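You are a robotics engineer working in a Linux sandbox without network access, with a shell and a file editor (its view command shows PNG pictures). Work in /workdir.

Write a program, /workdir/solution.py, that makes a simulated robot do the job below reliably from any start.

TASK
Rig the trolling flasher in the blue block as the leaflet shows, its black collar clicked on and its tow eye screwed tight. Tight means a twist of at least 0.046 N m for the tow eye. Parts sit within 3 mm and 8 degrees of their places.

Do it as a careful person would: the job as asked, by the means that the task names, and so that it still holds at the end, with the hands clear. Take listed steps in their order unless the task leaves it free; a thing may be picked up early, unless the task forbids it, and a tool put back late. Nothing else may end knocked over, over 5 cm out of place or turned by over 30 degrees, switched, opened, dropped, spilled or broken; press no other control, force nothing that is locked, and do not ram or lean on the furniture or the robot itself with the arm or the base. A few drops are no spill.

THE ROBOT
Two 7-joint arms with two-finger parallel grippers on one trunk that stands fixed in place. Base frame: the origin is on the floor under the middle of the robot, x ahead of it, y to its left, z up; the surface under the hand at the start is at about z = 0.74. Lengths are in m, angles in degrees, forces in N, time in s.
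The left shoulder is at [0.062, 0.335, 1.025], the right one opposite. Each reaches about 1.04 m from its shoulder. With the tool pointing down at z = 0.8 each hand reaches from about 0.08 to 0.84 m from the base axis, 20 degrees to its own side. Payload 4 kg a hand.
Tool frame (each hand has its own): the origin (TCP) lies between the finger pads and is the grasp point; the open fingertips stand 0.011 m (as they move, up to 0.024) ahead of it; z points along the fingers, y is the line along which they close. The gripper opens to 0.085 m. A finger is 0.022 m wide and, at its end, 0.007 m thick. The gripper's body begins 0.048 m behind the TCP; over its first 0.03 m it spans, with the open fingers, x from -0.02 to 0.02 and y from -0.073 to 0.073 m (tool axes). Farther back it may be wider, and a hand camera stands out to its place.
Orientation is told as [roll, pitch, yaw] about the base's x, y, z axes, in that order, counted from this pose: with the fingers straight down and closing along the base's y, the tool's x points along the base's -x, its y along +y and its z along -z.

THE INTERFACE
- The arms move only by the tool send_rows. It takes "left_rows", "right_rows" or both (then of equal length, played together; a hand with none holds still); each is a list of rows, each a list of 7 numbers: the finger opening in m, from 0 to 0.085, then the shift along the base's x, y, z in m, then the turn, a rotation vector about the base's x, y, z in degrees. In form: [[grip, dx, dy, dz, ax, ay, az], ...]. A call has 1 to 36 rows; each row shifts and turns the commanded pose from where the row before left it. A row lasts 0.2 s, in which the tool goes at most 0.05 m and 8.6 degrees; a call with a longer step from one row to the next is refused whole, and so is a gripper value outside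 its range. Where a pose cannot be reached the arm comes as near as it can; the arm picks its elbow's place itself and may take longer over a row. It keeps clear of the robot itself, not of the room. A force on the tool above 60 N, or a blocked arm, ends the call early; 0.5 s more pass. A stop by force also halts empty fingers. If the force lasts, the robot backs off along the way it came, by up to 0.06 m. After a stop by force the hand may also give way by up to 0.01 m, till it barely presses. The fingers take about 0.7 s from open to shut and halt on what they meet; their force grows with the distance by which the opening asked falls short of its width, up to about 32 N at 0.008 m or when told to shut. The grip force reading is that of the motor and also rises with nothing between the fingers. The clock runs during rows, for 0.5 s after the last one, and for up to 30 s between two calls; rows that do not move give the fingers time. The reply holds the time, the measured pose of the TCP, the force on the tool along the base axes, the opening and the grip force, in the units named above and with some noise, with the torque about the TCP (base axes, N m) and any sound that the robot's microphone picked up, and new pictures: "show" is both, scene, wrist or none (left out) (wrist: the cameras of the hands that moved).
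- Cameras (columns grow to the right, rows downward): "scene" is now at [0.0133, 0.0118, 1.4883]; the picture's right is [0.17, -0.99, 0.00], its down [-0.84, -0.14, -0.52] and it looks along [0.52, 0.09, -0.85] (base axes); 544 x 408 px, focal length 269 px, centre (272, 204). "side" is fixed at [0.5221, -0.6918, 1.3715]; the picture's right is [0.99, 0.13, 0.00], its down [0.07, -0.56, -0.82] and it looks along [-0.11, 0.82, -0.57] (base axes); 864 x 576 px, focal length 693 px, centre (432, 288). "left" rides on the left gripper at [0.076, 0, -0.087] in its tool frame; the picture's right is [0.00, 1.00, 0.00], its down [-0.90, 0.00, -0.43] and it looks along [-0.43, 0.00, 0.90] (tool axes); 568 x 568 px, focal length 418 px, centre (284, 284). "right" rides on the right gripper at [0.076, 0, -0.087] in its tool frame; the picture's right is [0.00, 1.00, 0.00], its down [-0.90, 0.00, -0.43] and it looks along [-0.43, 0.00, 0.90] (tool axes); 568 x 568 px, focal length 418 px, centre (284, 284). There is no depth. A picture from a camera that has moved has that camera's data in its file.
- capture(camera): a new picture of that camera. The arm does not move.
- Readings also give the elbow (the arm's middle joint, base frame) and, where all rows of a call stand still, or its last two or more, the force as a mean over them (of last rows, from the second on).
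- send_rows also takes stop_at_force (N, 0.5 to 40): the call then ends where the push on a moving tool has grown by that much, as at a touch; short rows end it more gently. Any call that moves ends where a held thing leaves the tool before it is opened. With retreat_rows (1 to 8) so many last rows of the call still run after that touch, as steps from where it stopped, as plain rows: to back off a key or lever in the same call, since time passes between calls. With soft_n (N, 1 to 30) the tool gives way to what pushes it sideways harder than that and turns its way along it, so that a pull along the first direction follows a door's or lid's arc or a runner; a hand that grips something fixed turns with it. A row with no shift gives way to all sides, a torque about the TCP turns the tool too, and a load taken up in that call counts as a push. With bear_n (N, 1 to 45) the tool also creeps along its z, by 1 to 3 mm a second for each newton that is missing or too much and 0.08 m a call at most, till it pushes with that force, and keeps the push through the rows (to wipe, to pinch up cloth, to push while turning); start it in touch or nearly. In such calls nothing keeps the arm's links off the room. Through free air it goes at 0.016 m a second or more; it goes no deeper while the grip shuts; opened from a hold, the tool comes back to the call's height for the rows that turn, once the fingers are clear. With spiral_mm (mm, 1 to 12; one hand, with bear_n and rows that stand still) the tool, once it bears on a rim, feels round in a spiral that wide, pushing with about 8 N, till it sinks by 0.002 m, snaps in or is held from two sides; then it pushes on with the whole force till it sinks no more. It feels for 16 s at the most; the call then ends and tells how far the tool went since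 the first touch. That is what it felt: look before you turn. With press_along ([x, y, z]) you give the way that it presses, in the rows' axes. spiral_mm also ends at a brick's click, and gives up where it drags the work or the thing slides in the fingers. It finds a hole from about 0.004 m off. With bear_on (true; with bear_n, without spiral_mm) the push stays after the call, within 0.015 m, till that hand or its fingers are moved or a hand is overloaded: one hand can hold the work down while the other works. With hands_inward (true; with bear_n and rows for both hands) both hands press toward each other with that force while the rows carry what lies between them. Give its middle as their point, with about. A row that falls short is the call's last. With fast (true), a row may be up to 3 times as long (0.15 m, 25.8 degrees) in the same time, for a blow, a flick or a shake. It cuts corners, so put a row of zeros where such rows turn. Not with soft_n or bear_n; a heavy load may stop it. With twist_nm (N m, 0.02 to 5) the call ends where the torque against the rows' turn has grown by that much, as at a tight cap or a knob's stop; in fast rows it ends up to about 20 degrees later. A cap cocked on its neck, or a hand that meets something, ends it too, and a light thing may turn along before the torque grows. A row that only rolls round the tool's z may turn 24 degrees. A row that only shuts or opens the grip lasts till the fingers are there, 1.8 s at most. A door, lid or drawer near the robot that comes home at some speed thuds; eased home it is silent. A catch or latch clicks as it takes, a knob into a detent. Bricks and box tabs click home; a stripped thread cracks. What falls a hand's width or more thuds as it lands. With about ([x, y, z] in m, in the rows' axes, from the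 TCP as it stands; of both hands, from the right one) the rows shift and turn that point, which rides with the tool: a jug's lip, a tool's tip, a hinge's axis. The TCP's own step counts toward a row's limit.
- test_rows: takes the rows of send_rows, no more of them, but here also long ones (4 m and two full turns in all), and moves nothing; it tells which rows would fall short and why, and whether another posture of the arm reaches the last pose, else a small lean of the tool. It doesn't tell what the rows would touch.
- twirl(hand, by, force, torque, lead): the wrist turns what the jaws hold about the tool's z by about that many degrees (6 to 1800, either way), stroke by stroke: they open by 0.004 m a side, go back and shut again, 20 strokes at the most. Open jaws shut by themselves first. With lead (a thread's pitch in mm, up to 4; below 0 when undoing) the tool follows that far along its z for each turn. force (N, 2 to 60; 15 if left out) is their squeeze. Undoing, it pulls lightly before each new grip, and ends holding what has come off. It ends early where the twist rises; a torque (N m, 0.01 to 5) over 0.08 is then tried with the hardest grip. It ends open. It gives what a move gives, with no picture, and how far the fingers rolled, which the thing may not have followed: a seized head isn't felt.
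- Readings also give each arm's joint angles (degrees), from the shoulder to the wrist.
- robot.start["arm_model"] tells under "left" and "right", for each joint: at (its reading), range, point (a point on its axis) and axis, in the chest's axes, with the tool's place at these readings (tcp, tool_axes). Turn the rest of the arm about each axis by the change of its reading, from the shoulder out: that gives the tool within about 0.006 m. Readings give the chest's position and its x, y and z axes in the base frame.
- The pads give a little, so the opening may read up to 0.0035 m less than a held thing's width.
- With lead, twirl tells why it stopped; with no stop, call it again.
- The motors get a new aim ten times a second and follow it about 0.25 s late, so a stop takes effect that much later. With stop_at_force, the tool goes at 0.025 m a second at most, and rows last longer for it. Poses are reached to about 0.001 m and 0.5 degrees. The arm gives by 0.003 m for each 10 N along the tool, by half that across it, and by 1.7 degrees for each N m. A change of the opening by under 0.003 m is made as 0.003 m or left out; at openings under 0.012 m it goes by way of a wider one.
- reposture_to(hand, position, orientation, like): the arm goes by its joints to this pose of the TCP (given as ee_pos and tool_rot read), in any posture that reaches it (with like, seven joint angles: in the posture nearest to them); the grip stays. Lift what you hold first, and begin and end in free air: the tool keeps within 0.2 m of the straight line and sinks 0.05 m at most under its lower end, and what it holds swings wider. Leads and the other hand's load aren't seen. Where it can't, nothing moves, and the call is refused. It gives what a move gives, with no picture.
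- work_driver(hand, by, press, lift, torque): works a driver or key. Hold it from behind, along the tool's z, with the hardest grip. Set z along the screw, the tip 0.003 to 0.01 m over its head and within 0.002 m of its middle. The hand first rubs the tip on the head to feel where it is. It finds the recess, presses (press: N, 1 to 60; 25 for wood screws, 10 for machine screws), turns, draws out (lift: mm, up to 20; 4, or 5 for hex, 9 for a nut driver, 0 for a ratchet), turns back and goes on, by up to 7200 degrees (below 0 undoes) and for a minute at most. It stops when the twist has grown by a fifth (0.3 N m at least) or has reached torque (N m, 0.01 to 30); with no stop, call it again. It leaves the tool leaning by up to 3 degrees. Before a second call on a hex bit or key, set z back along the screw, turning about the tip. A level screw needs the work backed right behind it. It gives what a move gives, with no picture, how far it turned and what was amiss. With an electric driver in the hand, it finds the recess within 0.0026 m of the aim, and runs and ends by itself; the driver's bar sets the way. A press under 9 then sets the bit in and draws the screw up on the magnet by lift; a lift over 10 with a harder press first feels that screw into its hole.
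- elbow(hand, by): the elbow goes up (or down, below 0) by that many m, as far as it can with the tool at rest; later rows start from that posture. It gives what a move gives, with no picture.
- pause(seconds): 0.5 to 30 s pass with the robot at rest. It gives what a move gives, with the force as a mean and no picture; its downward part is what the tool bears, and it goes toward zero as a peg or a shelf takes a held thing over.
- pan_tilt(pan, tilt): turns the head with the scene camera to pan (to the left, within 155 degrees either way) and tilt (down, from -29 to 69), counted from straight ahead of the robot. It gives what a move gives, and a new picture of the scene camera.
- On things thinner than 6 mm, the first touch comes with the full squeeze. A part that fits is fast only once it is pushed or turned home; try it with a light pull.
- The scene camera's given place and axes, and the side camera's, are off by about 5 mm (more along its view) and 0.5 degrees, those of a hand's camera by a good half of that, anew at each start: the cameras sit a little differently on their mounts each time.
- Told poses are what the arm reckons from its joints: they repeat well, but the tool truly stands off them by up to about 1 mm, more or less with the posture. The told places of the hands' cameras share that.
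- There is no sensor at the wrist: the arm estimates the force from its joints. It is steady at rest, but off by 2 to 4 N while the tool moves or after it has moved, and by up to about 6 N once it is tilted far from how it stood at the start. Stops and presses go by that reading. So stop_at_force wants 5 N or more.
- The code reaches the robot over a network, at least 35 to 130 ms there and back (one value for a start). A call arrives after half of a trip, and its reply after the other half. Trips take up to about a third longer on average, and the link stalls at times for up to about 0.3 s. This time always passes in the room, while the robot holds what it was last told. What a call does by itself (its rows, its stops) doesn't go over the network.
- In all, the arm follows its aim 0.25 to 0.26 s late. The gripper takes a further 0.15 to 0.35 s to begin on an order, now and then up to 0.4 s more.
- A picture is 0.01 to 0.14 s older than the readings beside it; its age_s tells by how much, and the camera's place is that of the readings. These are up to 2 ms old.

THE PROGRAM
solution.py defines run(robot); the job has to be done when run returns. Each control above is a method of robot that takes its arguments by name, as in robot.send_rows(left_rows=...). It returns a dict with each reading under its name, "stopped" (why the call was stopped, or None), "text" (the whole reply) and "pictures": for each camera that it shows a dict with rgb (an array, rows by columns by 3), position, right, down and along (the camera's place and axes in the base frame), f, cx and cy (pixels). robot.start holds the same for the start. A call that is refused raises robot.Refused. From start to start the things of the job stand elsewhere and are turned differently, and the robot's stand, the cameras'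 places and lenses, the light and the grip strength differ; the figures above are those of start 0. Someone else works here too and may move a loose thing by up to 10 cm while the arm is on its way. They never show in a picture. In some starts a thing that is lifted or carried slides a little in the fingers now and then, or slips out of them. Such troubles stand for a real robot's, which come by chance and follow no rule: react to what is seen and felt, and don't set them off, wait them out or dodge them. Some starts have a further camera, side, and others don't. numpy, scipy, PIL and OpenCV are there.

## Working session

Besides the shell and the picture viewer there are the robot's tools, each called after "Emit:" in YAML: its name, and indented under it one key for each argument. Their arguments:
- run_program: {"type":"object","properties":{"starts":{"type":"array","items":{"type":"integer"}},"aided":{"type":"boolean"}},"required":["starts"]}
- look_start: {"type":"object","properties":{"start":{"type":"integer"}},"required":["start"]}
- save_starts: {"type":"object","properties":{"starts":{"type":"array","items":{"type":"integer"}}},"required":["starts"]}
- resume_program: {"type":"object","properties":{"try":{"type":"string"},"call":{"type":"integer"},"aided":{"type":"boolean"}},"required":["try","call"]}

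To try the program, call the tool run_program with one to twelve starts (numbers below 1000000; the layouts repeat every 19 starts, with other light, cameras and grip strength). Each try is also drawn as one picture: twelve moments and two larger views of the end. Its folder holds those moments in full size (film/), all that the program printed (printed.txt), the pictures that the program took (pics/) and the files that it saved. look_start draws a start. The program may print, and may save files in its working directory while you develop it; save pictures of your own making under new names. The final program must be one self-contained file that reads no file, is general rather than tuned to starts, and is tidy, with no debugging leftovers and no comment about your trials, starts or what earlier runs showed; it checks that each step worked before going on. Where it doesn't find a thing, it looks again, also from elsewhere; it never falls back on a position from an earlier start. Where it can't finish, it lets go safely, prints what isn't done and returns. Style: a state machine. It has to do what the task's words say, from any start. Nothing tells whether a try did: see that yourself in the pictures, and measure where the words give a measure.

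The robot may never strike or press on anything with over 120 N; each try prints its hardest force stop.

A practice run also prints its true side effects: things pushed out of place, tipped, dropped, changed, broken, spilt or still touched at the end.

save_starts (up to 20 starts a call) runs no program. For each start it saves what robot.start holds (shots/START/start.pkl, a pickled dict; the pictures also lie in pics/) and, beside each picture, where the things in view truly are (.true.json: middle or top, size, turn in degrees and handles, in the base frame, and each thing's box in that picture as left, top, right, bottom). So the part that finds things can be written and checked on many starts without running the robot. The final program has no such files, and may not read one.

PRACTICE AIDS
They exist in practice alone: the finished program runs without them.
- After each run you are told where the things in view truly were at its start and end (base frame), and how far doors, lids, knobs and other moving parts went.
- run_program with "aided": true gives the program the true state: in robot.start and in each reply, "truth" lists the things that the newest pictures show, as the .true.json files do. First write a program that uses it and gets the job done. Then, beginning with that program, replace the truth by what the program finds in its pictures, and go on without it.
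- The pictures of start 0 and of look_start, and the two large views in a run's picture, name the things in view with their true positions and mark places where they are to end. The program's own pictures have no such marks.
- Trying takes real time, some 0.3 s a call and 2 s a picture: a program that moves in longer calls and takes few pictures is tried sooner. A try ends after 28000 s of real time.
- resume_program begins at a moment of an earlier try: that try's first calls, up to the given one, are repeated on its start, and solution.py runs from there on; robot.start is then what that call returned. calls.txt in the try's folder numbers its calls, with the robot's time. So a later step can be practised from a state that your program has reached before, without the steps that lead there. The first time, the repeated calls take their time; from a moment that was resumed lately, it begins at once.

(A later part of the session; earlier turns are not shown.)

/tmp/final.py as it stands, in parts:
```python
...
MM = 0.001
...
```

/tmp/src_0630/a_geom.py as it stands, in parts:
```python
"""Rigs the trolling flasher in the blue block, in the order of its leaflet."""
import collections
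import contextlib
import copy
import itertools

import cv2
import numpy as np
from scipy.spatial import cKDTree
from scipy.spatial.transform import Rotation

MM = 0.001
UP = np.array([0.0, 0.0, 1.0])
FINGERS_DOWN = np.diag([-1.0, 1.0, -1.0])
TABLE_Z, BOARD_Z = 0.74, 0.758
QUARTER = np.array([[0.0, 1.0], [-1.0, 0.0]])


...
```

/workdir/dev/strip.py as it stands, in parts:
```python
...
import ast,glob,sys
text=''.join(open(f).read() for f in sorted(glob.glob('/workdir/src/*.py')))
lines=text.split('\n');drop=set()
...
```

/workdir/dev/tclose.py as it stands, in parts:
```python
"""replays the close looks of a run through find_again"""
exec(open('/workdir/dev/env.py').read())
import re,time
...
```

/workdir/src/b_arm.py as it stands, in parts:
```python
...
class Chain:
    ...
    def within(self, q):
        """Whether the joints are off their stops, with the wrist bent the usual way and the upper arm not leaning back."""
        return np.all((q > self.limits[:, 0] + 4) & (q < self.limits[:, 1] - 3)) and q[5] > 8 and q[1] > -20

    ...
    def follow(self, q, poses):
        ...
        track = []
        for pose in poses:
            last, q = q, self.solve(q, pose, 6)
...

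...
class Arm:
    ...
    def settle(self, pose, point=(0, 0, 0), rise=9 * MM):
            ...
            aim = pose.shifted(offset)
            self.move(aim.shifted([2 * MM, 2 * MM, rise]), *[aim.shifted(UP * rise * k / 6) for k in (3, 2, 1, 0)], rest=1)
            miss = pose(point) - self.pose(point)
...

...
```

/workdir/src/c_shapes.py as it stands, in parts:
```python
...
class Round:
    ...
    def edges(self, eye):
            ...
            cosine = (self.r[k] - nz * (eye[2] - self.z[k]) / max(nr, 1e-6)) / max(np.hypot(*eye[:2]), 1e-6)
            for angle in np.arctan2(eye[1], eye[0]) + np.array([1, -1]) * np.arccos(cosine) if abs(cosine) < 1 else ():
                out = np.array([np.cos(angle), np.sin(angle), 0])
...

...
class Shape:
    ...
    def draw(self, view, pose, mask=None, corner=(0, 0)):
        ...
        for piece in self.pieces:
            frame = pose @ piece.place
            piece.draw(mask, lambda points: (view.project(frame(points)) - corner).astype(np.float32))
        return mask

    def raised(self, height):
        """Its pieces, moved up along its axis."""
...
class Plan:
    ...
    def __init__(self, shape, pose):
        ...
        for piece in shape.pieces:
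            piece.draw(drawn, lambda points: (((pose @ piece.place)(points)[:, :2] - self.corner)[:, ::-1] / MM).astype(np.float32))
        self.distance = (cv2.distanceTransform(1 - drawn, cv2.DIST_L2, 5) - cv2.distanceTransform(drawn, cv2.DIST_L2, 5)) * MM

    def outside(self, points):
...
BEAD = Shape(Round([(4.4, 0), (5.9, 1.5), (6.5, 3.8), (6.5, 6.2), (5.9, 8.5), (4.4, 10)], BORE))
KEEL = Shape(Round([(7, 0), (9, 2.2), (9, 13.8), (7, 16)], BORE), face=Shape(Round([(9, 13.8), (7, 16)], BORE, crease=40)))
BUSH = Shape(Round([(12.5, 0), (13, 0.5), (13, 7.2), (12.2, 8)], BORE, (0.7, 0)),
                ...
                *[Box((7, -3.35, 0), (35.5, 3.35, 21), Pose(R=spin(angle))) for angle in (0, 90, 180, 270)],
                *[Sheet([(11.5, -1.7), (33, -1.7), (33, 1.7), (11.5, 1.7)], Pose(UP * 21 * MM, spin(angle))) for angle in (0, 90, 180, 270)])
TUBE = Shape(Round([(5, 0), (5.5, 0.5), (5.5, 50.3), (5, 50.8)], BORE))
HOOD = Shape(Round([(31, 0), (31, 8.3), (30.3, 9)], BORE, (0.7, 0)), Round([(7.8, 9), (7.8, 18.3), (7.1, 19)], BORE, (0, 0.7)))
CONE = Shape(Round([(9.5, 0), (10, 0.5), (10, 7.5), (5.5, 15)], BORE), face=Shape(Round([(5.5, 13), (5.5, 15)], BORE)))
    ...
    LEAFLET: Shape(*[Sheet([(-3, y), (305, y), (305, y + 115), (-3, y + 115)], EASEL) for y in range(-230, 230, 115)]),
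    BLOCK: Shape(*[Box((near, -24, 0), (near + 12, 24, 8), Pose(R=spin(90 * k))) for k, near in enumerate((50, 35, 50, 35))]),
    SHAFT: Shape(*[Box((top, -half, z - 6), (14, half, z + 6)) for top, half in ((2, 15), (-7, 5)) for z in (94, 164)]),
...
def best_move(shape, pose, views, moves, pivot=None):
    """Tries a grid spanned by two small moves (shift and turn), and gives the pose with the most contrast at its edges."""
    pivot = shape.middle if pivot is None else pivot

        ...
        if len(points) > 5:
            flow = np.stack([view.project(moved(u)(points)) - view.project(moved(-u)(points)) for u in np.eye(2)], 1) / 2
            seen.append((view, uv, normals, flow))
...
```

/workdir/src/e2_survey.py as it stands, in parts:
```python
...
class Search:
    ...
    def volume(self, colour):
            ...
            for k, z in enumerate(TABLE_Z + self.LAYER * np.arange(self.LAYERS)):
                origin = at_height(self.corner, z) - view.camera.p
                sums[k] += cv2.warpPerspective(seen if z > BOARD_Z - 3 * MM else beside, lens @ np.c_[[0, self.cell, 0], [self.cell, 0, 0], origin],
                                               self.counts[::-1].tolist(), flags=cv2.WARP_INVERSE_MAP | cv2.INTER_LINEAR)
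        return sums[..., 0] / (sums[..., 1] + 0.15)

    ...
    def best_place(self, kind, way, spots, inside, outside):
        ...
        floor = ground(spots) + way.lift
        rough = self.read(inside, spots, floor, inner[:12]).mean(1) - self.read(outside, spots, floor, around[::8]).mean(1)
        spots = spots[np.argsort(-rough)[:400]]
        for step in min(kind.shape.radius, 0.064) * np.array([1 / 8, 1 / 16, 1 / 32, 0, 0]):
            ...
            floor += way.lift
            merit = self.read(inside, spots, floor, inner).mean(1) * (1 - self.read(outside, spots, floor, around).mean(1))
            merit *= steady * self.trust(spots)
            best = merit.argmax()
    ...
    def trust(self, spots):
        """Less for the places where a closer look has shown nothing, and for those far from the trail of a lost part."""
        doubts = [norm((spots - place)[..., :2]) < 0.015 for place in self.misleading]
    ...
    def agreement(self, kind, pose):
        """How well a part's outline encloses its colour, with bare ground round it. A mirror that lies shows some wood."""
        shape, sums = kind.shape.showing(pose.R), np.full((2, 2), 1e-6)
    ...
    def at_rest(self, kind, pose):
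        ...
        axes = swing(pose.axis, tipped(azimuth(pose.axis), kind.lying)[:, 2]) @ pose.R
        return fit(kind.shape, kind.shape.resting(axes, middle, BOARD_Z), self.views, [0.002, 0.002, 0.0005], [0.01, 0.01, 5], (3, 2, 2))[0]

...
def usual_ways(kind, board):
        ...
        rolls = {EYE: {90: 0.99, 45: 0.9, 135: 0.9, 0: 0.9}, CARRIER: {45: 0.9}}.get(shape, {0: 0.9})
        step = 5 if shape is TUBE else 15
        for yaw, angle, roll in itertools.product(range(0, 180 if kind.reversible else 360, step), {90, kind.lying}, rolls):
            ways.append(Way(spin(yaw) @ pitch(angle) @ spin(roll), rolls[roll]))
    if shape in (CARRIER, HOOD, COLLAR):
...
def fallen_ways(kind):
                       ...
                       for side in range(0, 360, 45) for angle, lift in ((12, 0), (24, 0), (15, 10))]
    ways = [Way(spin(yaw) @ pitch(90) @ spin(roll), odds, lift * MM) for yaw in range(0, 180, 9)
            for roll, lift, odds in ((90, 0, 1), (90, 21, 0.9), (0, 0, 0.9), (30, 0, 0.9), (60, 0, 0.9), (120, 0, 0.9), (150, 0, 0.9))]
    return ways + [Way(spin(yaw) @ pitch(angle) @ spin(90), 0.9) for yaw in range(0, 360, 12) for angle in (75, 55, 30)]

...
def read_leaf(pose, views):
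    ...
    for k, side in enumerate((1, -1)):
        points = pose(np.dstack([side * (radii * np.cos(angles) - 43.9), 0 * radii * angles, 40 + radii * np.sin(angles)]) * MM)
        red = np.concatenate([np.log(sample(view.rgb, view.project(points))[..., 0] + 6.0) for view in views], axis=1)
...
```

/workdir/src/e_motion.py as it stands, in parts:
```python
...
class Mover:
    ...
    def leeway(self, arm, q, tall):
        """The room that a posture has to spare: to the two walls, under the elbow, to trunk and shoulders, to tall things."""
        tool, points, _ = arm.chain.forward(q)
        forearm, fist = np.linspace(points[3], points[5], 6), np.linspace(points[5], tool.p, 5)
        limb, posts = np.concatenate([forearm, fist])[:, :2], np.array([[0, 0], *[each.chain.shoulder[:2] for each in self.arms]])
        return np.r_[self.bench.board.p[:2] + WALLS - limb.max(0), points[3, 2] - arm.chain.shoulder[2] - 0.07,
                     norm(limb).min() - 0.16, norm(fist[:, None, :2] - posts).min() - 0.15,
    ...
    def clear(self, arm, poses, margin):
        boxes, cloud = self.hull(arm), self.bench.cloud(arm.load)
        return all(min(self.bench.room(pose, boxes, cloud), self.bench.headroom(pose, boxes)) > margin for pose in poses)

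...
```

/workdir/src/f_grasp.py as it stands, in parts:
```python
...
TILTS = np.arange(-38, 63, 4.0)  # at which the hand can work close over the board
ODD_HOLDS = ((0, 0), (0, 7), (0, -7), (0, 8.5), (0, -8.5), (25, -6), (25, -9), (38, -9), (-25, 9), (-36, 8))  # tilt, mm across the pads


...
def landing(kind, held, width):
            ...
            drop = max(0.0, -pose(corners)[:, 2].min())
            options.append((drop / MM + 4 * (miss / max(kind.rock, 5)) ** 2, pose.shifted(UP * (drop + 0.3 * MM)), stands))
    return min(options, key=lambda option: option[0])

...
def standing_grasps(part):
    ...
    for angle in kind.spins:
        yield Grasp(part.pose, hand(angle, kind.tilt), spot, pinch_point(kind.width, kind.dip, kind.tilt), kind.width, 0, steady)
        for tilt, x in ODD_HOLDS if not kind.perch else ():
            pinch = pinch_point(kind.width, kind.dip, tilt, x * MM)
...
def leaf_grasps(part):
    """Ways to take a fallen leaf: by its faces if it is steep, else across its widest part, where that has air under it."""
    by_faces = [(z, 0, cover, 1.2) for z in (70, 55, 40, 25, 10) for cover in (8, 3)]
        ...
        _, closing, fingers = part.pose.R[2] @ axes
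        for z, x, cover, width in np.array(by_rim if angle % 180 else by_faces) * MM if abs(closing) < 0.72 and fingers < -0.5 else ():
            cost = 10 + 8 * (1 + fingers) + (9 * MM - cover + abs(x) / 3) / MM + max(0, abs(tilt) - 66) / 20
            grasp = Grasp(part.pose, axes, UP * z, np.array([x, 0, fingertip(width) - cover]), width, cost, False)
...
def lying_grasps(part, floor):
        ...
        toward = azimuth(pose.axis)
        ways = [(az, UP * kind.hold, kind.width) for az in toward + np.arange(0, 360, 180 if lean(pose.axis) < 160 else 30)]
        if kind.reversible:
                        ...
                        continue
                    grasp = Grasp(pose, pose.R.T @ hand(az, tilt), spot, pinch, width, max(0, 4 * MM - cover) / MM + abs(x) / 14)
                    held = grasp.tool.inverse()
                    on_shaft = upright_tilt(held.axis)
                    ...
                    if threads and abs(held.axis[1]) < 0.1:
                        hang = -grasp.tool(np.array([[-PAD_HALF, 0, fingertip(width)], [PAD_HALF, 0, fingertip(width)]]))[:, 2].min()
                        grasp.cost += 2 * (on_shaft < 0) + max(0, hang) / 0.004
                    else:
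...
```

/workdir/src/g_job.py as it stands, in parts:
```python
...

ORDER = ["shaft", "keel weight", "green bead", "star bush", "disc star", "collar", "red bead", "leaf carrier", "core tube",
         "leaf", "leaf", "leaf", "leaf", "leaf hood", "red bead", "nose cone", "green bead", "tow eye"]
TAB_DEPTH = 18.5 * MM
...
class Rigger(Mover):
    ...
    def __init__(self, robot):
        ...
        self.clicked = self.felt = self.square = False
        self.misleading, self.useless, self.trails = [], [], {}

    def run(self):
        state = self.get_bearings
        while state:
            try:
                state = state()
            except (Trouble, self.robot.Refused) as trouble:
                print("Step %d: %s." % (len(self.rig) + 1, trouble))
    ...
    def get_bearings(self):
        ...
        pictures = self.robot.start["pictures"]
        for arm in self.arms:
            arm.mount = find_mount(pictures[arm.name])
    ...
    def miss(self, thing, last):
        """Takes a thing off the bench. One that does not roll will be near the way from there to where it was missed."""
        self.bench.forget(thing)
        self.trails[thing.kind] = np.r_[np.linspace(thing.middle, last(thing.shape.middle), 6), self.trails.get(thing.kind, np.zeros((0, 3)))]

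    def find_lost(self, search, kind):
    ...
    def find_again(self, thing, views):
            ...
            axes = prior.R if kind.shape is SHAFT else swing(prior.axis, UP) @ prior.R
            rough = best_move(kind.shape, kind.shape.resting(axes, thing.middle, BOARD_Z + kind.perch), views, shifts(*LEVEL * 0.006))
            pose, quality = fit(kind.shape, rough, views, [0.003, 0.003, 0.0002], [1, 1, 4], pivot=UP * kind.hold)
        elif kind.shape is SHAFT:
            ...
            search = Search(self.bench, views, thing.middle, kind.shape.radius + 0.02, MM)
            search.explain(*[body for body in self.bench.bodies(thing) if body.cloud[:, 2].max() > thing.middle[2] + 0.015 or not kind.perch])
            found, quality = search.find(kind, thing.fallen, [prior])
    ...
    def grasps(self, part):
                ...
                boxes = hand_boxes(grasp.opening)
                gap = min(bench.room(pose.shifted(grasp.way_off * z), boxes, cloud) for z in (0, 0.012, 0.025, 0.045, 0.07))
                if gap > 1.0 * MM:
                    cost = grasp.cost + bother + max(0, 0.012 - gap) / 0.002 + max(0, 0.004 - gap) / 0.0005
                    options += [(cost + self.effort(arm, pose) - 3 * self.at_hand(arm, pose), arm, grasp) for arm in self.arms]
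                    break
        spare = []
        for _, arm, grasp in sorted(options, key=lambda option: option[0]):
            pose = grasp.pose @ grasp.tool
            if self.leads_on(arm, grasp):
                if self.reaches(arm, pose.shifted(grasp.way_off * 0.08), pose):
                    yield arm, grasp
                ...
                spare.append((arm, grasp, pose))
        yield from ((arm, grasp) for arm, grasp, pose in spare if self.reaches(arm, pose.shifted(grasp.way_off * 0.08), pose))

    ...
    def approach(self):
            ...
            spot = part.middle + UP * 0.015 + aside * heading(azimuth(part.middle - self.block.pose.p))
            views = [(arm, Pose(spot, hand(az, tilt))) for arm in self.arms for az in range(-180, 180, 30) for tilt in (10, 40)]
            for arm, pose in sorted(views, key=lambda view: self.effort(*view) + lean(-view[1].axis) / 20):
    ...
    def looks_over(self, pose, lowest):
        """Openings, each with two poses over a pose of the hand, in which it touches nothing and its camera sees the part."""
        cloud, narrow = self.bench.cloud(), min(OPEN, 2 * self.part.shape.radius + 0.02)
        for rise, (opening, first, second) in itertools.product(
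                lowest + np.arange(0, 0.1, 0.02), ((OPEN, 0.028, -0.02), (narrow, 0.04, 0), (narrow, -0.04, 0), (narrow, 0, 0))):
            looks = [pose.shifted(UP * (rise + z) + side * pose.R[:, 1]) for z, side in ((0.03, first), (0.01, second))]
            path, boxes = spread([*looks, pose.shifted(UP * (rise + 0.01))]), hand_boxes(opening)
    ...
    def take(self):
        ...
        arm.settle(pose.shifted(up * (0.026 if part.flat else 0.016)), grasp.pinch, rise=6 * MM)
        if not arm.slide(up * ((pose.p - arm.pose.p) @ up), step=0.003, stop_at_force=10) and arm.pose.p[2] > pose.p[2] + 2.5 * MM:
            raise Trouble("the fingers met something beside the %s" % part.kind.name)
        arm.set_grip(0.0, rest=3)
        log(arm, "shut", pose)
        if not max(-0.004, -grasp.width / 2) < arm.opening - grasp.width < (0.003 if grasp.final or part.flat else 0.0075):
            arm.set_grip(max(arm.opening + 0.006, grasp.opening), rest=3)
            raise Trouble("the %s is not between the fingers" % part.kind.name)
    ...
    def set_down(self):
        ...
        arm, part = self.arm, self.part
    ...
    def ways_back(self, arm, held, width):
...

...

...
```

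```bash
cd /workdir; python3 dev/strip.py /tmp/before.py; cat > /tmp/wrap.py <<'E'
import sys,re
sys.path.insert(0,'/workdir/dev')
def edit(f,old,new):
    p='/workdir/src/'+f;t=open(p).read();assert t.count(old)==1,(f,old,t.count(old));open(p,'w').write(t.replace(old,new))
def brk(f,before,after):
    """breaks a line between two pieces of text, aligning with the innermost open bracket"""
    p='/workdir/src/'+f;t=open(p).read();key=before+' '+after;assert t.count(key)==1,(f,key,t.count(key))
    i=t.index(key)+len(before)
    # find the innermost open bracket
    depth=0;j=i-1
    while True:
        c=t[j]
        if c in')]}':depth+=1
        if c in'([{':
            if depth==0:break
            depth-=1
        j-=1
        assert i-j<400,(f,key)
    col=j-t.rfind('\n',0,j)
    open(p,'w').write(t[:i]+'\n'+' '*col+t[i+1:])
b='b_arm.py';c='c_shapes.py';s='e2_survey.py';m='e_motion.py';f='f_grasp.py';g='g_job.py'
edit(b,'Whether the joints are off their stops, with the wrist bent the usual way and the upper arm not leaning back.','Whether the joints are off their stops, the wrist is bent the usual way and the upper arm is not far back.')
brk(b,'self.move(aim.shifted([2 * MM, 2 * MM, rise]),','*[aim')
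edit(c,'''            piece.draw(drawn, lambda points: (((pose @ piece.place)(points)[:, :2] - self.corner)[:, ::-1] / MM).astype(np.float32))
        self.distance = (cv2.distanceTransform(1 - drawn, cv2.DIST_L2, 5) - cv2.distanceTransform(drawn, cv2.DIST_L2, 5)) * MM
''','''            frame = pose @ piece.place
            piece.draw(drawn, lambda points: ((frame(points)[:, :2] - self.corner)[:, ::-1] / MM).astype(np.float32))
        outward, inward = (cv2.distanceTransform(side, cv2.DIST_L2, 5) for side in (1 - drawn, drawn))
        self.distance = (outward - inward) * MM
''')
brk(c,'(7, 16)], BORE),','face=')
brk(c,'Pose(UP * 21 * MM, spin(angle)))','for angle')
brk(c,'(30.3, 9)], BORE, (0.7, 0)),','Round')
brk(c,'Pose(R=spin(90 * k)))','for k, near')
edit(c,'Tries a grid spanned by two small moves (shift and turn), and gives the pose with the most contrast at its edges.','Tries a grid spanned by two small moves (shift and turn); gives the pose with the most contrast at its edges.')
brk(c,'- view.project(moved(-u)(points))','for u in')
edit(s,'''                origin = at_height(self.corner, z) - view.camera.p
                sums[k] += cv2.warpPerspective(seen if z > BOARD_Z - 3 * MM else beside, lens @ np.c_[[0, self.cell, 0], [self.cell, 0, 0], origin],
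                                               self.counts[::-1].tolist(), flags=cv2.WARP_INVERSE_MAP | cv2.INTER_LINEAR)
''','''                grid = np.c_[[0, self.cell, 0], [self.cell, 0, 0], at_height(self.corner, z) - view.camera.p]
                source, flags = seen if z > BOARD_Z - 3 * MM else beside, cv2.WARP_INVERSE_MAP | cv2.INTER_LINEAR
                sums[k] += cv2.warpPerspective(source, lens @ grid, self.counts[::-1].tolist(), flags=flags)
''')
edit(s,'''        rough = self.read(inside, spots, floor, inner[:12]).mean(1) - self.read(outside, spots, floor, around[::8]).mean(1)
''','''        rough = (self.read(inside, spots, floor, inner[:12]).mean(1)
                 - self.read(outside, spots, floor, around[::8]).mean(1))
''')
edit(s,'''            merit = self.read(inside, spots, floor, inner).mean(1) * (1 - self.read(outside, spots, floor, around).mean(1))
''','''            merit = (self.read(inside, spots, floor, inner).mean(1)
                     * (1 - self.read(outside, spots, floor, around).mean(1)))
''')
edit(s,'Less for the places where a closer look has shown nothing, and for those far from the trail of a lost part.','Less for places where a closer look has shown nothing, and for those far from the trail of a lost part.')
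edit(s,"How well a part's outline encloses its colour, with bare ground round it. A mirror that lies shows some wood.","How well a part's outline encloses its colour, with bare ground round it. A bright part mirrors some wood.")
brk(s,'kind.shape.resting(axes, middle, BOARD_Z), self.views,','[0.002')
edit(s,'''        step = 5 if shape is TUBE else 15
        for yaw, angle, roll in itertools.product(range(0, 180 if kind.reversible else 360, step), {90, kind.lying}, rolls):
''','''        headings = range(0, 180 if kind.reversible else 360, 5 if shape is TUBE else 15)
        for yaw, angle, roll in itertools.product(headings, {90, kind.lying}, rolls):
''')
edit(s,'''    ways = [Way(spin(yaw) @ pitch(90) @ spin(roll), odds, lift * MM) for yaw in range(0, 180, 9)
            for roll, lift, odds in ((90, 0, 1), (90, 21, 0.9), (0, 0, 0.9), (30, 0, 0.9), (60, 0, 0.9), (120, 0, 0.9), (150, 0, 0.9))]
''','''    lies = [(90, 0, 1), (90, 21, 0.9)] + [(roll, 0, 0.9) for roll in (0, 30, 60, 120, 150)]
    ways = [Way(spin(yaw) @ pitch(90) @ spin(roll), odds, lift * MM)
            for yaw in range(0, 180, 9) for roll, lift, odds in lies]
''')
brk(s,'0 * radii * angles,','40 + radii')
edit(m,'The room that a posture has to spare: to the two walls, under the elbow, to trunk and shoulders, to tall things.',"A posture's spare room: to the two walls, under the elbow, to trunk and shoulders, to tall things.")
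edit(m,'''        limb, posts = np.concatenate([forearm, fist])[:, :2], np.array([[0, 0], *[each.chain.shoulder[:2] for each in self.arms]])
''','''        limb = np.concatenate([forearm, fist])[:, :2]
        posts = np.array([[0, 0], *[each.chain.shoulder[:2] for each in self.arms]])
''')
brk(m,'self.bench.headroom(pose, boxes)) > margin','for pose in poses')
edit(f,'''ODD_HOLDS = ((0, 0), (0, 7), (0, -7), (0, 8.5), (0, -8.5), (25, -6), (25, -9), (38, -9), (-25, 9), (-36, 8))  # tilt, mm across the pads
''','''# Holds that serve only to move a part: the hand's tilt, and how many mm off the middle of the pads the part sits.
ODD_HOLDS = ((0, 0), (0, 7), (0, -7), (0, 8.5), (0, -8.5), (25, -6), (25, -9), (38, -9), (-25, 9), (-36, 8))
''')
edit(f,'''            options.append((drop / MM + 4 * (miss / max(kind.rock, 5)) ** 2, pose.shifted(UP * (drop + 0.3 * MM)), stands))
''','''            cost = drop / MM + 4 * (miss / max(kind.rock, 5)) ** 2
            options.append((cost, pose.shifted(UP * (drop + 0.3 * MM)), stands))
''')
edit(f,'''        yield Grasp(part.pose, hand(angle, kind.tilt), spot, pinch_point(kind.width, kind.dip, kind.tilt), kind.width, 0, steady)
''','''        pinch = pinch_point(kind.width, kind.dip, kind.tilt)
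        yield Grasp(part.pose, hand(angle, kind.tilt), spot, pinch, kind.width, 0, steady)
''')
edit(f,'Ways to take a fallen leaf: by its faces if it is steep, else across its widest part, where that has air under it.','Ways to take a fallen leaf: by its faces if it is steep, else across its widest part, if there is air below.')
edit(f,'''        for z, x, cover, width in np.array(by_rim if angle % 180 else by_faces) * MM if abs(closing) < 0.72 and fingers < -0.5 else ():
''','''        if abs(closing) >= 0.72 or fingers >= -0.5:
            continue
        for z, x, cover, width in np.array(by_rim if angle % 180 else by_faces) * MM:
''')
brk(f,'ways = [(az, UP * kind.hold, kind.width)','for az in')
edit(f,'''                    grasp = Grasp(pose, pose.R.T @ hand(az, tilt), spot, pinch, width, max(0, 4 * MM - cover) / MM + abs(x) / 14)
''','''                    cost = max(0, 4 * MM - cover) / MM + abs(x) / 14
                    grasp = Grasp(pose, pose.R.T @ hand(az, tilt), spot, pinch, width, cost)
''')
edit(f,'''                        hang = -grasp.tool(np.array([[-PAD_HALF, 0, fingertip(width)], [PAD_HALF, 0, fingertip(width)]]))[:, 2].min()
''','''                        tips = np.array([[side, 0, fingertip(width)] for side in (-PAD_HALF, PAD_HALF)])
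                        hang = -grasp.tool(tips)[:, 2].min()
''')
edit(g,'''"red bead", "leaf carrier", "core tube",
         "leaf", "leaf", "leaf", "leaf", "leaf hood", "red bead", "nose cone", "green bead", "tow eye"]''','''"red bead", "leaf carrier",
         "core tube", "leaf", "leaf", "leaf", "leaf", "leaf hood", "red bead", "nose cone", "green bead", "tow eye"]''')
edit(g,'Takes a thing off the bench. One that does not roll will be near the way from there to where it was missed.','Takes a thing off the bench. Unless it rolls, it will be near the way from there to where it was missed.')
edit(g,'''        self.trails[thing.kind] = np.r_[np.linspace(thing.middle, last(thing.shape.middle), 6), self.trails.get(thing.kind, np.zeros((0, 3)))]
''','''        trail = np.linspace(thing.middle, last(thing.shape.middle), 6)
        self.trails[thing.kind] = np.r_[trail, self.trails.get(thing.kind, trail[:0])]
''')
edit(g,'''            rough = best_move(kind.shape, kind.shape.resting(axes, thing.middle, BOARD_Z + kind.perch), views, shifts(*LEVEL * 0.006))
''','''            on_stand = kind.shape.resting(axes, thing.middle, BOARD_Z + kind.perch)
            rough = best_move(kind.shape, on_stand, views, shifts(*LEVEL * 0.006))
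''')
brk(g,'[body for body in self.bench.bodies(thing)','if body.cloud')
brk(g,'bench.room(pose.shifted(grasp.way_off * z), boxes, cloud)','for z in (0, 0.012')
brk(g,'- 3 * self.at_hand(arm, pose), arm, grasp)','for arm')
brk(g,'for arm, grasp, pose in spare','if self.reaches')
brk(g,'[(arm, Pose(spot, hand(az, tilt)))','for arm in')
edit(g,'Openings, each with two poses over a pose of the hand, in which it touches nothing and its camera sees the part.',"Openings, each with two poses over the hand's pose, in which it is clear and its camera sees the part.")
edit(g,'''        for rise, (opening, first, second) in itertools.product(
                lowest + np.arange(0, 0.1, 0.02), ((OPEN, 0.028, -0.02), (narrow, 0.04, 0), (narrow, -0.04, 0), (narrow, 0, 0))):
''','''        pairs = ((OPEN, 0.028, -0.02), (narrow, 0.04, 0), (narrow, -0.04, 0), (narrow, 0, 0))
        for rise, (opening, first, second) in itertools.product(lowest + np.arange(0, 0.1, 0.02), pairs):
''')
edit(g,'''        if not arm.slide(up * ((pose.p - arm.pose.p) @ up), step=0.003, stop_at_force=10) and arm.pose.p[2] > pose.p[2] + 2.5 * MM:
''','''        arrived = arm.slide(up * ((pose.p - arm.pose.p) @ up), step=0.003, stop_at_force=10)
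        if not arrived and arm.pose.p[2] > pose.p[2] + 2.5 * MM:
''')
edit(g,'''        if not max(-0.004, -grasp.width / 2) < arm.opening - grasp.width < (0.003 if grasp.final or part.flat else 0.0075):
''','''        leeway = 0.003 if grasp.final or part.flat else 0.0075
        if not max(-0.004, -grasp.width / 2) < arm.opening - grasp.width < leeway:
''')
edit(g,'Puts a part on a bare spot: upright if the hand can turn it so, else on its side. A leaf is tipped off its edge.','Puts a part on a bare spot: upright if the hand can turn it so, else on its side. A leaf is laid flat.')
brk(g,'[self.bench.room(goal.shifted(UP * z), boxes, cloud)','for z in (0, 0.025')
edit(g,'''            there = Thing(part.kind, bench.settled(part.shape, slide_path(part.middle, goal, goal)[-1] @ part.pose), True)
''','''            slid = slide_path(part.middle, goal, goal)[-1] @ part.pose
            there = Thing(part.kind, bench.settled(part.shape, slid), True)
''')
brk(g,'.min(initial=0.03)','for move in')
edit(g,'''        here, options, spots = (0, np.zeros(3)), [], [spot for spot, _ in self.free_spots(-0.02)[::2] if self.untried(spot)]
''','''        here, options = (0, np.zeros(3)), []
        spots = [spot for spot, _ in self.free_spots(-0.02)[::2] if self.untried(spot)]
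''')
brk(g,'in sorted(options, key=lambda option: option[0])','if free(here, via)')
edit(g,'''        sides = azimuth(part.pose.axis) + np.array([90, -90]) if part.shape is LEAF else part.pose.yaw + np.arange(0, 360, 15)
''','''        sides = part.pose.yaw + np.arange(0, 360, 15)
        if part.shape is LEAF:
            sides = azimuth(part.pose.axis) + np.array([90, -90])
''')
brk(g,'+ abs(tilt) / 10, arm, path)','for arm')
edit(g,'Slides a part that cannot be taken where it is under the fingertips; failing that, takes its neighbour away.','Slides a part that cannot be taken where it is; failing that, takes its neighbour away.')
edit(g,'''        for slide, opening in ((slide, opening) for slide in self.slides() for opening in (0.048,) * part.flat + (0.004,)):
''','''        openings = (0.048, 0.004) if part.flat else (0.004,)
        for slide, opening in ((slide, opening) for slide in self.slides() for opening in openings):
''')
brk(g,'near = [thing for thing in self.bench.loose','if thing is not part')
edit(g,"For either way round of the tab, the tool's poses: two to look from, at the slot's mouth, in it, and drawn back.","For either way round of the tab, the tool's poses: two to look from, at the slot, in it, and drawn back.")
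edit(g,'''                cost = self.effort(arm, low) + max(self.strain(arm, pose) for pose in looks) + max(0, 0.02 - gap) / 0.003
''','''                cost = self.effort(arm, low) + max(self.strain(arm, pose) for pose in looks)
                cost += max(0, 0.02 - gap) / 0.003
''')
edit(g,'''                options.append((cost, az, (looks[0].shifted(UP * 0.02), *looks, self.on_shaft(SHAFT.height, az), low, away)))
''','''                poses = looks[0].shifted(UP * 0.02), *looks, self.on_shaft(SHAFT.height, az), low, away
                options.append((cost, az, poses))
''')
edit(g,'''            pose = pinching(self.part.pose(UP * COLLAR.height) - back * MM * heading(self.side), hand(self.side, THREAD_TILT), corner)
''','''            spot = self.part.pose(UP * COLLAR.height) - back * MM * heading(self.side)
            pose = pinching(spot, hand(self.side, THREAD_TILT), corner)
''')
edit(g,'''        turns = [Thing(part.kind, part.pose @ Pose(R=spin(angle))) for angle in range(0, 90, 8 if part.shape in (STAR, CARRIER) else 90)]
        seen, part.pose = max([(presence(each, view, self.bench.board), each.pose) for each in turns], key=lambda each: each[0])
''','''        angles = range(0, 90, 8) if part.shape in (STAR, CARRIER) else (0,)
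        turns = [Thing(part.kind, part.pose @ Pose(R=spin(angle))) for angle in angles]
        rated = [(presence(each, view, self.bench.board), each.pose) for each in turns]
        seen, part.pose = max(rated, key=lambda each: each[0])
''')
edit(g,'Lowers the held leaf into a slot, trying a little to either side where it stands up; tells whether it is in.','Lowers the held leaf into a slot, trying a little to either side if it stands up; tells whether it is in.')
edit(g,'Turns the carrier by the leaf in the fingers: to bring an empty slot near, at last to square it with the block.','Turns the carrier by the held leaf: to bring an empty slot near, at last to square it with the block.')
edit(g,'Screws the tow eye on, and tells whether it has come tight. The hand drifts in this, so it is led back after.','Screws the tow eye on and tells whether it is tight. The hand drifts in this, so it is led back after.')
edit(g,'Looks at the finished rig from the side: do the star and the rotor stand as the leaflet shows them from above?','Looks at the finished rig: do the star and the rotor stand as the leaflet shows them from above?')
edit(g,'''        ways = [(0, [Pose(self.shaft.pose.p + 0.11 * (UP - heading(az)), hand(az, THREAD_TILT)) for az in (first, first + 40)])
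                for first in range(0, 360, 20)]
''','''        ways = [(0, [Pose(self.shaft.pose.p + 0.11 * (UP - heading(az)), hand(az, THREAD_TILT))
                     for az in (first, first + 40)]) for first in range(0, 360, 20)]
''')
brk(g,'for pose in poses), arm, poses)','for cost, poses')
edit(g,'Turns the rotor in line with the star, or else the star, which takes the rotor along, in line with the block.','Lines the rotor up with the star, or else the star, which takes the rotor along, with the block.')
edit(g,'''        for az, share, tilt in itertools.product(part.pose.yaw + first + np.arange(0, 360, 90), (1, 0.5, 0.3), (THREAD_TILT, 62)):
            start = pinching(part.pose.p + UP * height - radius * heading(az), hand(az, tilt), pinch_point(gap, 6 * MM, tilt))
''','''        sides = part.pose.yaw + first + np.arange(0, 360, 90)
        for az, share, tilt in itertools.product(sides, (1, 0.5, 0.3), (THREAD_TILT, 62)):
            spot = part.pose.p + UP * height - radius * heading(az)
            start = pinching(spot, hand(az, tilt), pinch_point(gap, 6 * MM, tilt))
''')
edit(g,'Gets clear. A part still in the fingers is tried again, at times with a new grip; a lost one is looked for.','Gets clear. A part in the fingers is tried again, at times with a new grip; a lost one is looked for.')
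E
python3 /tmp/wrap.py; python3 dev/strip.py /tmp/after.py; awk 'length>120{print FILENAME":"FNR": "$0}' /tmp/after.py; python3 - <<'E'
import ast,difflib
def norm(p):
    t=ast.parse(open(p).read())
    for n in ast.walk(t):
        if isinstance(n,(ast.FunctionDef,ast.ClassDef,ast.Module)) and ast.get_docstring(n): n.body=n.body[1:] or [ast.Pass()]
    return ast.unparse(t).split('\n')
print('\n'.join(l[:200] for l in difflib.unified_diff(norm('/tmp/before.py'),norm('/tmp/after.py'),lineterm='',n=0) if not l.startswith('@@')))
E
```

```text
unused in edges 547 {'eye'}
unused in edges 569 {'eye'}
undefined set()
2641 lines; 71 over 120; 31 dropped
unused in edges 548 {'eye'}
unused in edges 570 {'eye'}
undefined set()
2691 lines; 0 over 120; 31 dropped
--- 
+++ 
-            piece.draw(drawn, lambda points: (((pose @ piece.place)(points)[:, :2] - self.corner)[:, ::-1] / MM).astype(np.float32))
-        self.distance = (cv2.distanceTransform(1 - drawn, cv2.DIST_L2, 5) - cv2.distanceTransform(drawn, cv2.DIST_L2, 5)) * MM
+            frame = pose @ piece.place
+            piece.draw(drawn, lambda points: ((frame(points)[:, :2] - self.corner)[:, ::-1] / MM).astype(np.float32))
+        outward, inward = (cv2.distanceTransform(side, cv2.DIST_L2, 5) for side in (1 - drawn, drawn))
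+        self.distance = (outward - inward) * MM
-                origin = at_height(self.corner, z) - view.camera.p
-                sums[k] += cv2.warpPerspective(seen if z > BOARD_Z - 3 * MM else beside, lens @ np.c_[[0, self.cell, 0], [self.cell, 0, 0], origin], self.counts[::-1].tolist(), flags=cv2.WARP_INVERSE
+                grid = np.c_[[0, self.cell, 0], [self.cell, 0, 0], at_height(self.corner, z) - view.camera.p]
+                source, flags = (seen if z > BOARD_Z - 3 * MM else beside, cv2.WARP_INVERSE_MAP | cv2.INTER_LINEAR)
+                sums[k] += cv2.warpPerspective(source, lens @ grid, self.counts[::-1].tolist(), flags=flags)
-        step = 5 if shape is TUBE else 15
-        for yaw, angle, roll in itertools.product(range(0, 180 if kind.reversible else 360, step), {90, kind.lying}, rolls):
+        headings = range(0, 180 if kind.reversible else 360, 5 if shape is TUBE else 15)
+        for yaw, angle, roll in itertools.product(headings, {90, kind.lying}, rolls):
-    ways = [Way(spin(yaw) @ pitch(90) @ spin(roll), odds, lift * MM) for yaw in range(0, 180, 9) for roll, lift, odds in ((90, 0, 1), (90, 21, 0.9), (0, 0, 0.9), (30, 0, 0.9), (60, 0, 0.9), (120, 0, 
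+    lies = [(90, 0, 1), (90, 21, 0.9)] + [(roll, 0, 0.9) for roll in (0, 30, 60, 120, 150)]
+    ways = [Way(spin(yaw) @ pitch(90) @ spin(roll), odds, lift * MM) for yaw in range(0, 180, 9) for roll, lift, odds in lies]
-        limb, posts = (np.concatenate([forearm, fist])[:, :2], np.array([[0, 0], *[each.chain.shoulder[:2] for each in self.arms]]))
+        limb = np.concatenate([forearm, fist])[:, :2]
+        posts = np.array([[0, 0], *[each.chain.shoulder[:2] for each in self.arms]])
-            options.append((drop / MM + 4 * (miss / max(kind.rock, 5)) ** 2, pose.shifted(UP * (drop + 0.3 * MM)), stands))
+            cost = drop / MM + 4 * (miss / max(kind.rock, 5)) ** 2
+            options.append((cost, pose.shifted(UP * (drop + 0.3 * MM)), stands))
-        yield Grasp(part.pose, hand(angle, kind.tilt), spot, pinch_point(kind.width, kind.dip, kind.tilt), kind.width, 0, steady)
+        pinch = pinch_point(kind.width, kind.dip, kind.tilt)
+        yield Grasp(part.pose, hand(angle, kind.tilt), spot, pinch, kind.width, 0, steady)
-        for z, x, cover, width in np.array(by_rim if angle % 180 else by_faces) * MM if abs(closing) < 0.72 and fingers < -0.5 else ():
+        if abs(closing) >= 0.72 or fingers >= -0.5:
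+            continue
+        for z, x, cover, width in np.array(by_rim if angle % 180 else by_faces) * MM:
-                    grasp = Grasp(pose, pose.R.T @ hand(az, tilt), spot, pinch, width, max(0, 4 * MM - cover) / MM + abs(x) / 14)
+                    cost = max(0, 4 * MM - cover) / MM + abs(x) / 14
+                    grasp = Grasp(pose, pose.R.T @ hand(az, tilt), spot, pinch, width, cost)
-                        hang = -grasp.tool(np.array([[-PAD_HALF, 0, fingertip(width)], [PAD_HALF, 0, fingertip(width)]]))[:, 2].min()
+                        tips = np.array([[side, 0, fingertip(width)] for side in (-PAD_HALF, PAD_HALF)])
+                        hang = -grasp.tool(tips)[:, 2].min()
-        self.trails[thing.kind] = np.r_[np.linspace(thing.middle, last(thing.shape.middle), 6), self.trails.get(thing.kind, np.zeros((0, 3)))]
+        trail = np.linspace(thing.middle, last(thing.shape.middle), 6)
+        self.trails[thing.kind] = np.r_[trail, self.trails.get(thing.kind, trail[:0])]
-            rough = best_move(kind.shape, kind.shape.resting(axes, thing.middle, BOARD_Z + kind.perch), views, shifts(*LEVEL * 0.006))
+            on_stand = kind.shape.resting(axes, thing.middle, BOARD_Z + kind.perch)
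+            rough = best_move(kind.shape, on_stand, views, shifts(*LEVEL * 0.006))
-        for rise, (opening, first, second) in itertools.product(lowest + np.arange(0, 0.1, 0.02), ((OPEN, 0.028, -0.02), (narrow, 0.04, 0), (narrow, -0.04, 0), (narrow, 0, 0))):
+        pairs = ((OPEN, 0.028, -0.02), (narrow, 0.04, 0), (narrow, -0.04, 0), (narrow, 0, 0))
+        for rise, (opening, first, second) in itertools.product(lowest + np.arange(0, 0.1, 0.02), pairs):
-        if not arm.slide(up * ((pose.p - arm.pose.p) @ up), step=0.003, stop_at_force=10) and arm.pose.p[2] > pose.p[2] + 2.5 * MM:
+        arrived = arm.slide(up * ((pose.p - arm.pose.p) @ up), step=0.003, stop_at_force=10)
+        if not arrived and arm.pose.p[2] > pose.p[2] + 2.5 * MM:
-        if not max(-0.004, -grasp.width / 2) < arm.opening - grasp.width < (0.003 if grasp.final or part.flat else 0.0075):
+        leeway = 0.003 if grasp.final or part.flat else 0.0075
+        if not max(-0.004, -grasp.width / 2) < arm.opening - grasp.width < leeway:
-            there = Thing(part.kind, bench.settled(part.shape, slide_path(part.middle, goal, goal)[-1] @ part.pose), True)
+            slid = slide_path(part.middle, goal, goal)[-1] @ part.pose
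+            there = Thing(part.kind, bench.settled(part.shape, slid), True)
-        here, options, spots = ((0, np.zeros(3)), [], [spot for spot, _ in self.free_spots(-0.02)[::2] if self.untried(spot)])
+        here, options = ((0, np.zeros(3)), [])
+        spots = [spot for spot, _ in self.free_spots(-0.02)[::2] if self.untried(spot)]
-        sides = azimuth(part.pose.axis) + np.array([90, -90]) if part.shape is LEAF else part.pose.yaw + np.arange(0, 360, 15)
+        sides = part.pose.yaw + np.arange(0, 360, 15)
+        if part.shape is LEAF:
+            sides = azimuth(part.pose.axis) + np.array([90, -90])
-        for slide, opening in ((slide, opening) for slide in self.slides() for opening in (0.048,) * part.flat + (0.004,)):
+        openings = (0.048, 0.004) if part.flat else (0.004,)
+        for slide, opening in ((slide, opening) for slide in self.slides() for opening in openings):
-                cost = self.effort(arm, low) + max((self.strain(arm, pose) for pose in looks)) + max(0, 0.02 - gap) / 0.003
+                cost = self.effort(arm, low) + max((self.strain(arm, pose) for pose in looks))
+                cost += max(0, 0.02 - gap) / 0.003
-                options.append((cost, az, (looks[0].shifted(UP * 0.02), *looks, self.on_shaft(SHAFT.height, az), low, away)))
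+                poses = (looks[0].shifted(UP * 0.02), *looks, self.on_shaft(SHAFT.height, az), low, away)
+                options.append((cost, az, poses))
-            pose = pinching(self.part.pose(UP * COLLAR.height) - back * MM * heading(self.side), hand(self.side, THREAD_TILT), corner)
+            spot = self.part.pose(UP * COLLAR.height) - back * MM * heading(self.side)
+            pose = pinching(spot, hand(self.side, THREAD_TILT), corner)
-        turns = [Thing(part.kind, part.pose @ Pose(R=spin(angle))) for angle in range(0, 90, 8 if part.shape in (STAR, CARRIER) else 90)]
-        seen, part.pose = max([(presence(each, view, self.bench.board), each.pose) for each in turns], key=lambda each: each[0])
+        angles = range(0, 90, 8) if part.shape in (STAR, CARRIER) else (0,)
+        turns = [Thing(part.kind, part.pose @ Pose(R=spin(angle))) for angle in angles]
+        rated = [(presence(each, view, self.bench.board), each.pose) for each in turns]
+        seen, part.pose = max(rated, key=lambda each: each[0])
-        for az, share, tilt in itertools.product(part.pose.yaw + first + np.arange(0, 360, 90), (1, 0.5, 0.3), (THREAD_TILT, 62)):
-            start = pinching(part.pose.p + UP * height - radius * heading(az), hand(az, tilt), pinch_point(gap, 6 * MM, tilt))
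+        sides = part.pose.yaw + first + np.arange(0, 360, 90)
+        for az, share, tilt in itertools.product(sides, (1, 0.5, 0.3), (THREAD_TILT, 62)):
+            spot = part.pose.p + UP * height - radius * heading(az)
+            start = pinching(spot, hand(az, tilt), pinch_point(gap, 6 * MM, tilt))
```

```bash
cd /workdir; python3 - <<'E'
import sys
sys.path.insert(0,'/workdir/dev'); from sub import sub
sub('a_geom.py','''"""Rigs the trolling flasher in the blue block, in the order of its leaflet."""
''','''"""Rigs the trolling flasher in the blue block, in the order of its leaflet.

The parts are found by fitting their shapes to the pictures of the hand cameras. The job itself is the state machine
Rigger at the end of this file:

    get_bearings -> survey -> next_part -> approach -> take -> one of
        stand_shaft -> draw_back                          the shaft, into the block
        thread -> seat -> (press_collar) -> draw_back     a part with a bore, onto the shaft
        slot_leaf                                         a leaf, into the carrier
        start_eye -> tighten                              the tow eye, onto the shaft's tip
        set_down or put_back                              a part that is in the way or needs another grip
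    -> next_part; after the last part: check_rig -> (turn_square) -> finish

A state that finds something amiss raises Trouble. That leads to recover, which tries again or looks for the part;
after several troubles in one step it leads to finish, which lets go and tells what is left undone.
"""
''')
sub('g_job.py','''        self.misleading, self.useless, self.trails = [], [], {}

''','''        self.misleading, self.useless, self.trails = [], [], {}

    @property
    def setbacks(self):
        """What breaks off a step: a failed check, a refused call, or a picture with nothing to measure."""
        return Trouble, self.robot.Refused, ValueError, cv2.error

''')
sub('g_job.py','''            except (Trouble, self.robot.Refused) as trouble:''','''            except self.setbacks as trouble:''')
sub('g_job.py','''            with contextlib.suppress(Trouble, self.robot.Refused):
                if self.arm''','''            with contextlib.suppress(*self.setbacks):
                if self.arm''')
sub('g_job.py','''            with contextlib.suppress(Trouble, self.robot.Refused):
                self.park''','''            with contextlib.suppress(*self.setbacks):
                self.park''')
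E
sleep 200; cat /tmp/kin13.txt /tmp/kin16.txt; pgrep -fa kinsim
```

```text
The flasher is rigged.
13 93s hops 84 | shaft: r(-90,-32) in 22.5 r(89,57) | keel we: r(134,51) >r(94,51) | green b: l(-105,52) >l(-85,52) | star bu: r(86,52) >r(89,51) | disc st: l(-90,51) >l(-90,52) | collar: l(74,52) >l(-85,52) | red bea: r(44,0) set down r(30,-1) r(90,51) >r(94,51) | leaf ca: r(10,51) >r(89,51) | core tu: l(0,52) >l(-90,52) | leaf: r(0,-8) in 1.0 r(89,-8) | leaf: r(0,-8) in 1.0 r(0,-8) | leaf: r(0,-8) in 1.0 r(-90,-7) | leaf: r(-2,-8) in 1.0 r(179,-7) | leaf ho: r(71,52) >r(84,51) | red bea: r(89,52) >r(89,51) | nose co: r(104,52) >r(84,51) | green b: r(74,51) >r(84,51) | tow eye: r(91,57) set down r(85,-13) r(86,0)
The flasher is rigged.
16 98s hops 89 | shaft: r(-90,-32) in 22.5 r(89,57) | keel we: r(119,51) >r(89,51) | green b: l(-30,52) >l(-90,52) | star bu: r(85,51) >r(89,51) | disc st: l(-90,52) >l(-90,52) | collar: l(-120,51) >l(-90,52) | red bea: l(-90,52) >l(-90,52) | leaf ca: l(-90,51) >l(-90,52) | core tu: l(0,51) >l(-90,52) | leaf: r(0,-8) in 1.0 r(0,-8) | leaf: r(-3,-8) in 1.0 r(89,-8) | leaf: r(0,-8) in 1.0 r(-90,-7) | leaf: r(-1,-8) in 1.0 r(179,-7) | leaf ho: r(-144,24) >r(84,51) | red bea: r(74,52) >r(84,51) | nose co: l(-90,52) >l(-90,52) | green b: r(0,0) set down r(-23,-1) r(96,52) >r(89,51) | tow eye: r(179,-7) set down r(123,61) r(97,0)
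```

```bash
cd /workdir; python3 dev/strip.py; cp solution.py dev/bak/final_026.py; python3 -c "exec(open('/workdir/solution.py').read()); print('ok')"; grep -n "open(\|pickle\|truth\|note(\|log(" solution.py | grep -v "np.log"
```

```text
unused in edges 563 {'eye'}
unused in edges 585 {'eye'}
undefined set()
2711 lines; 0 over 120; 31 dropped
ok
```

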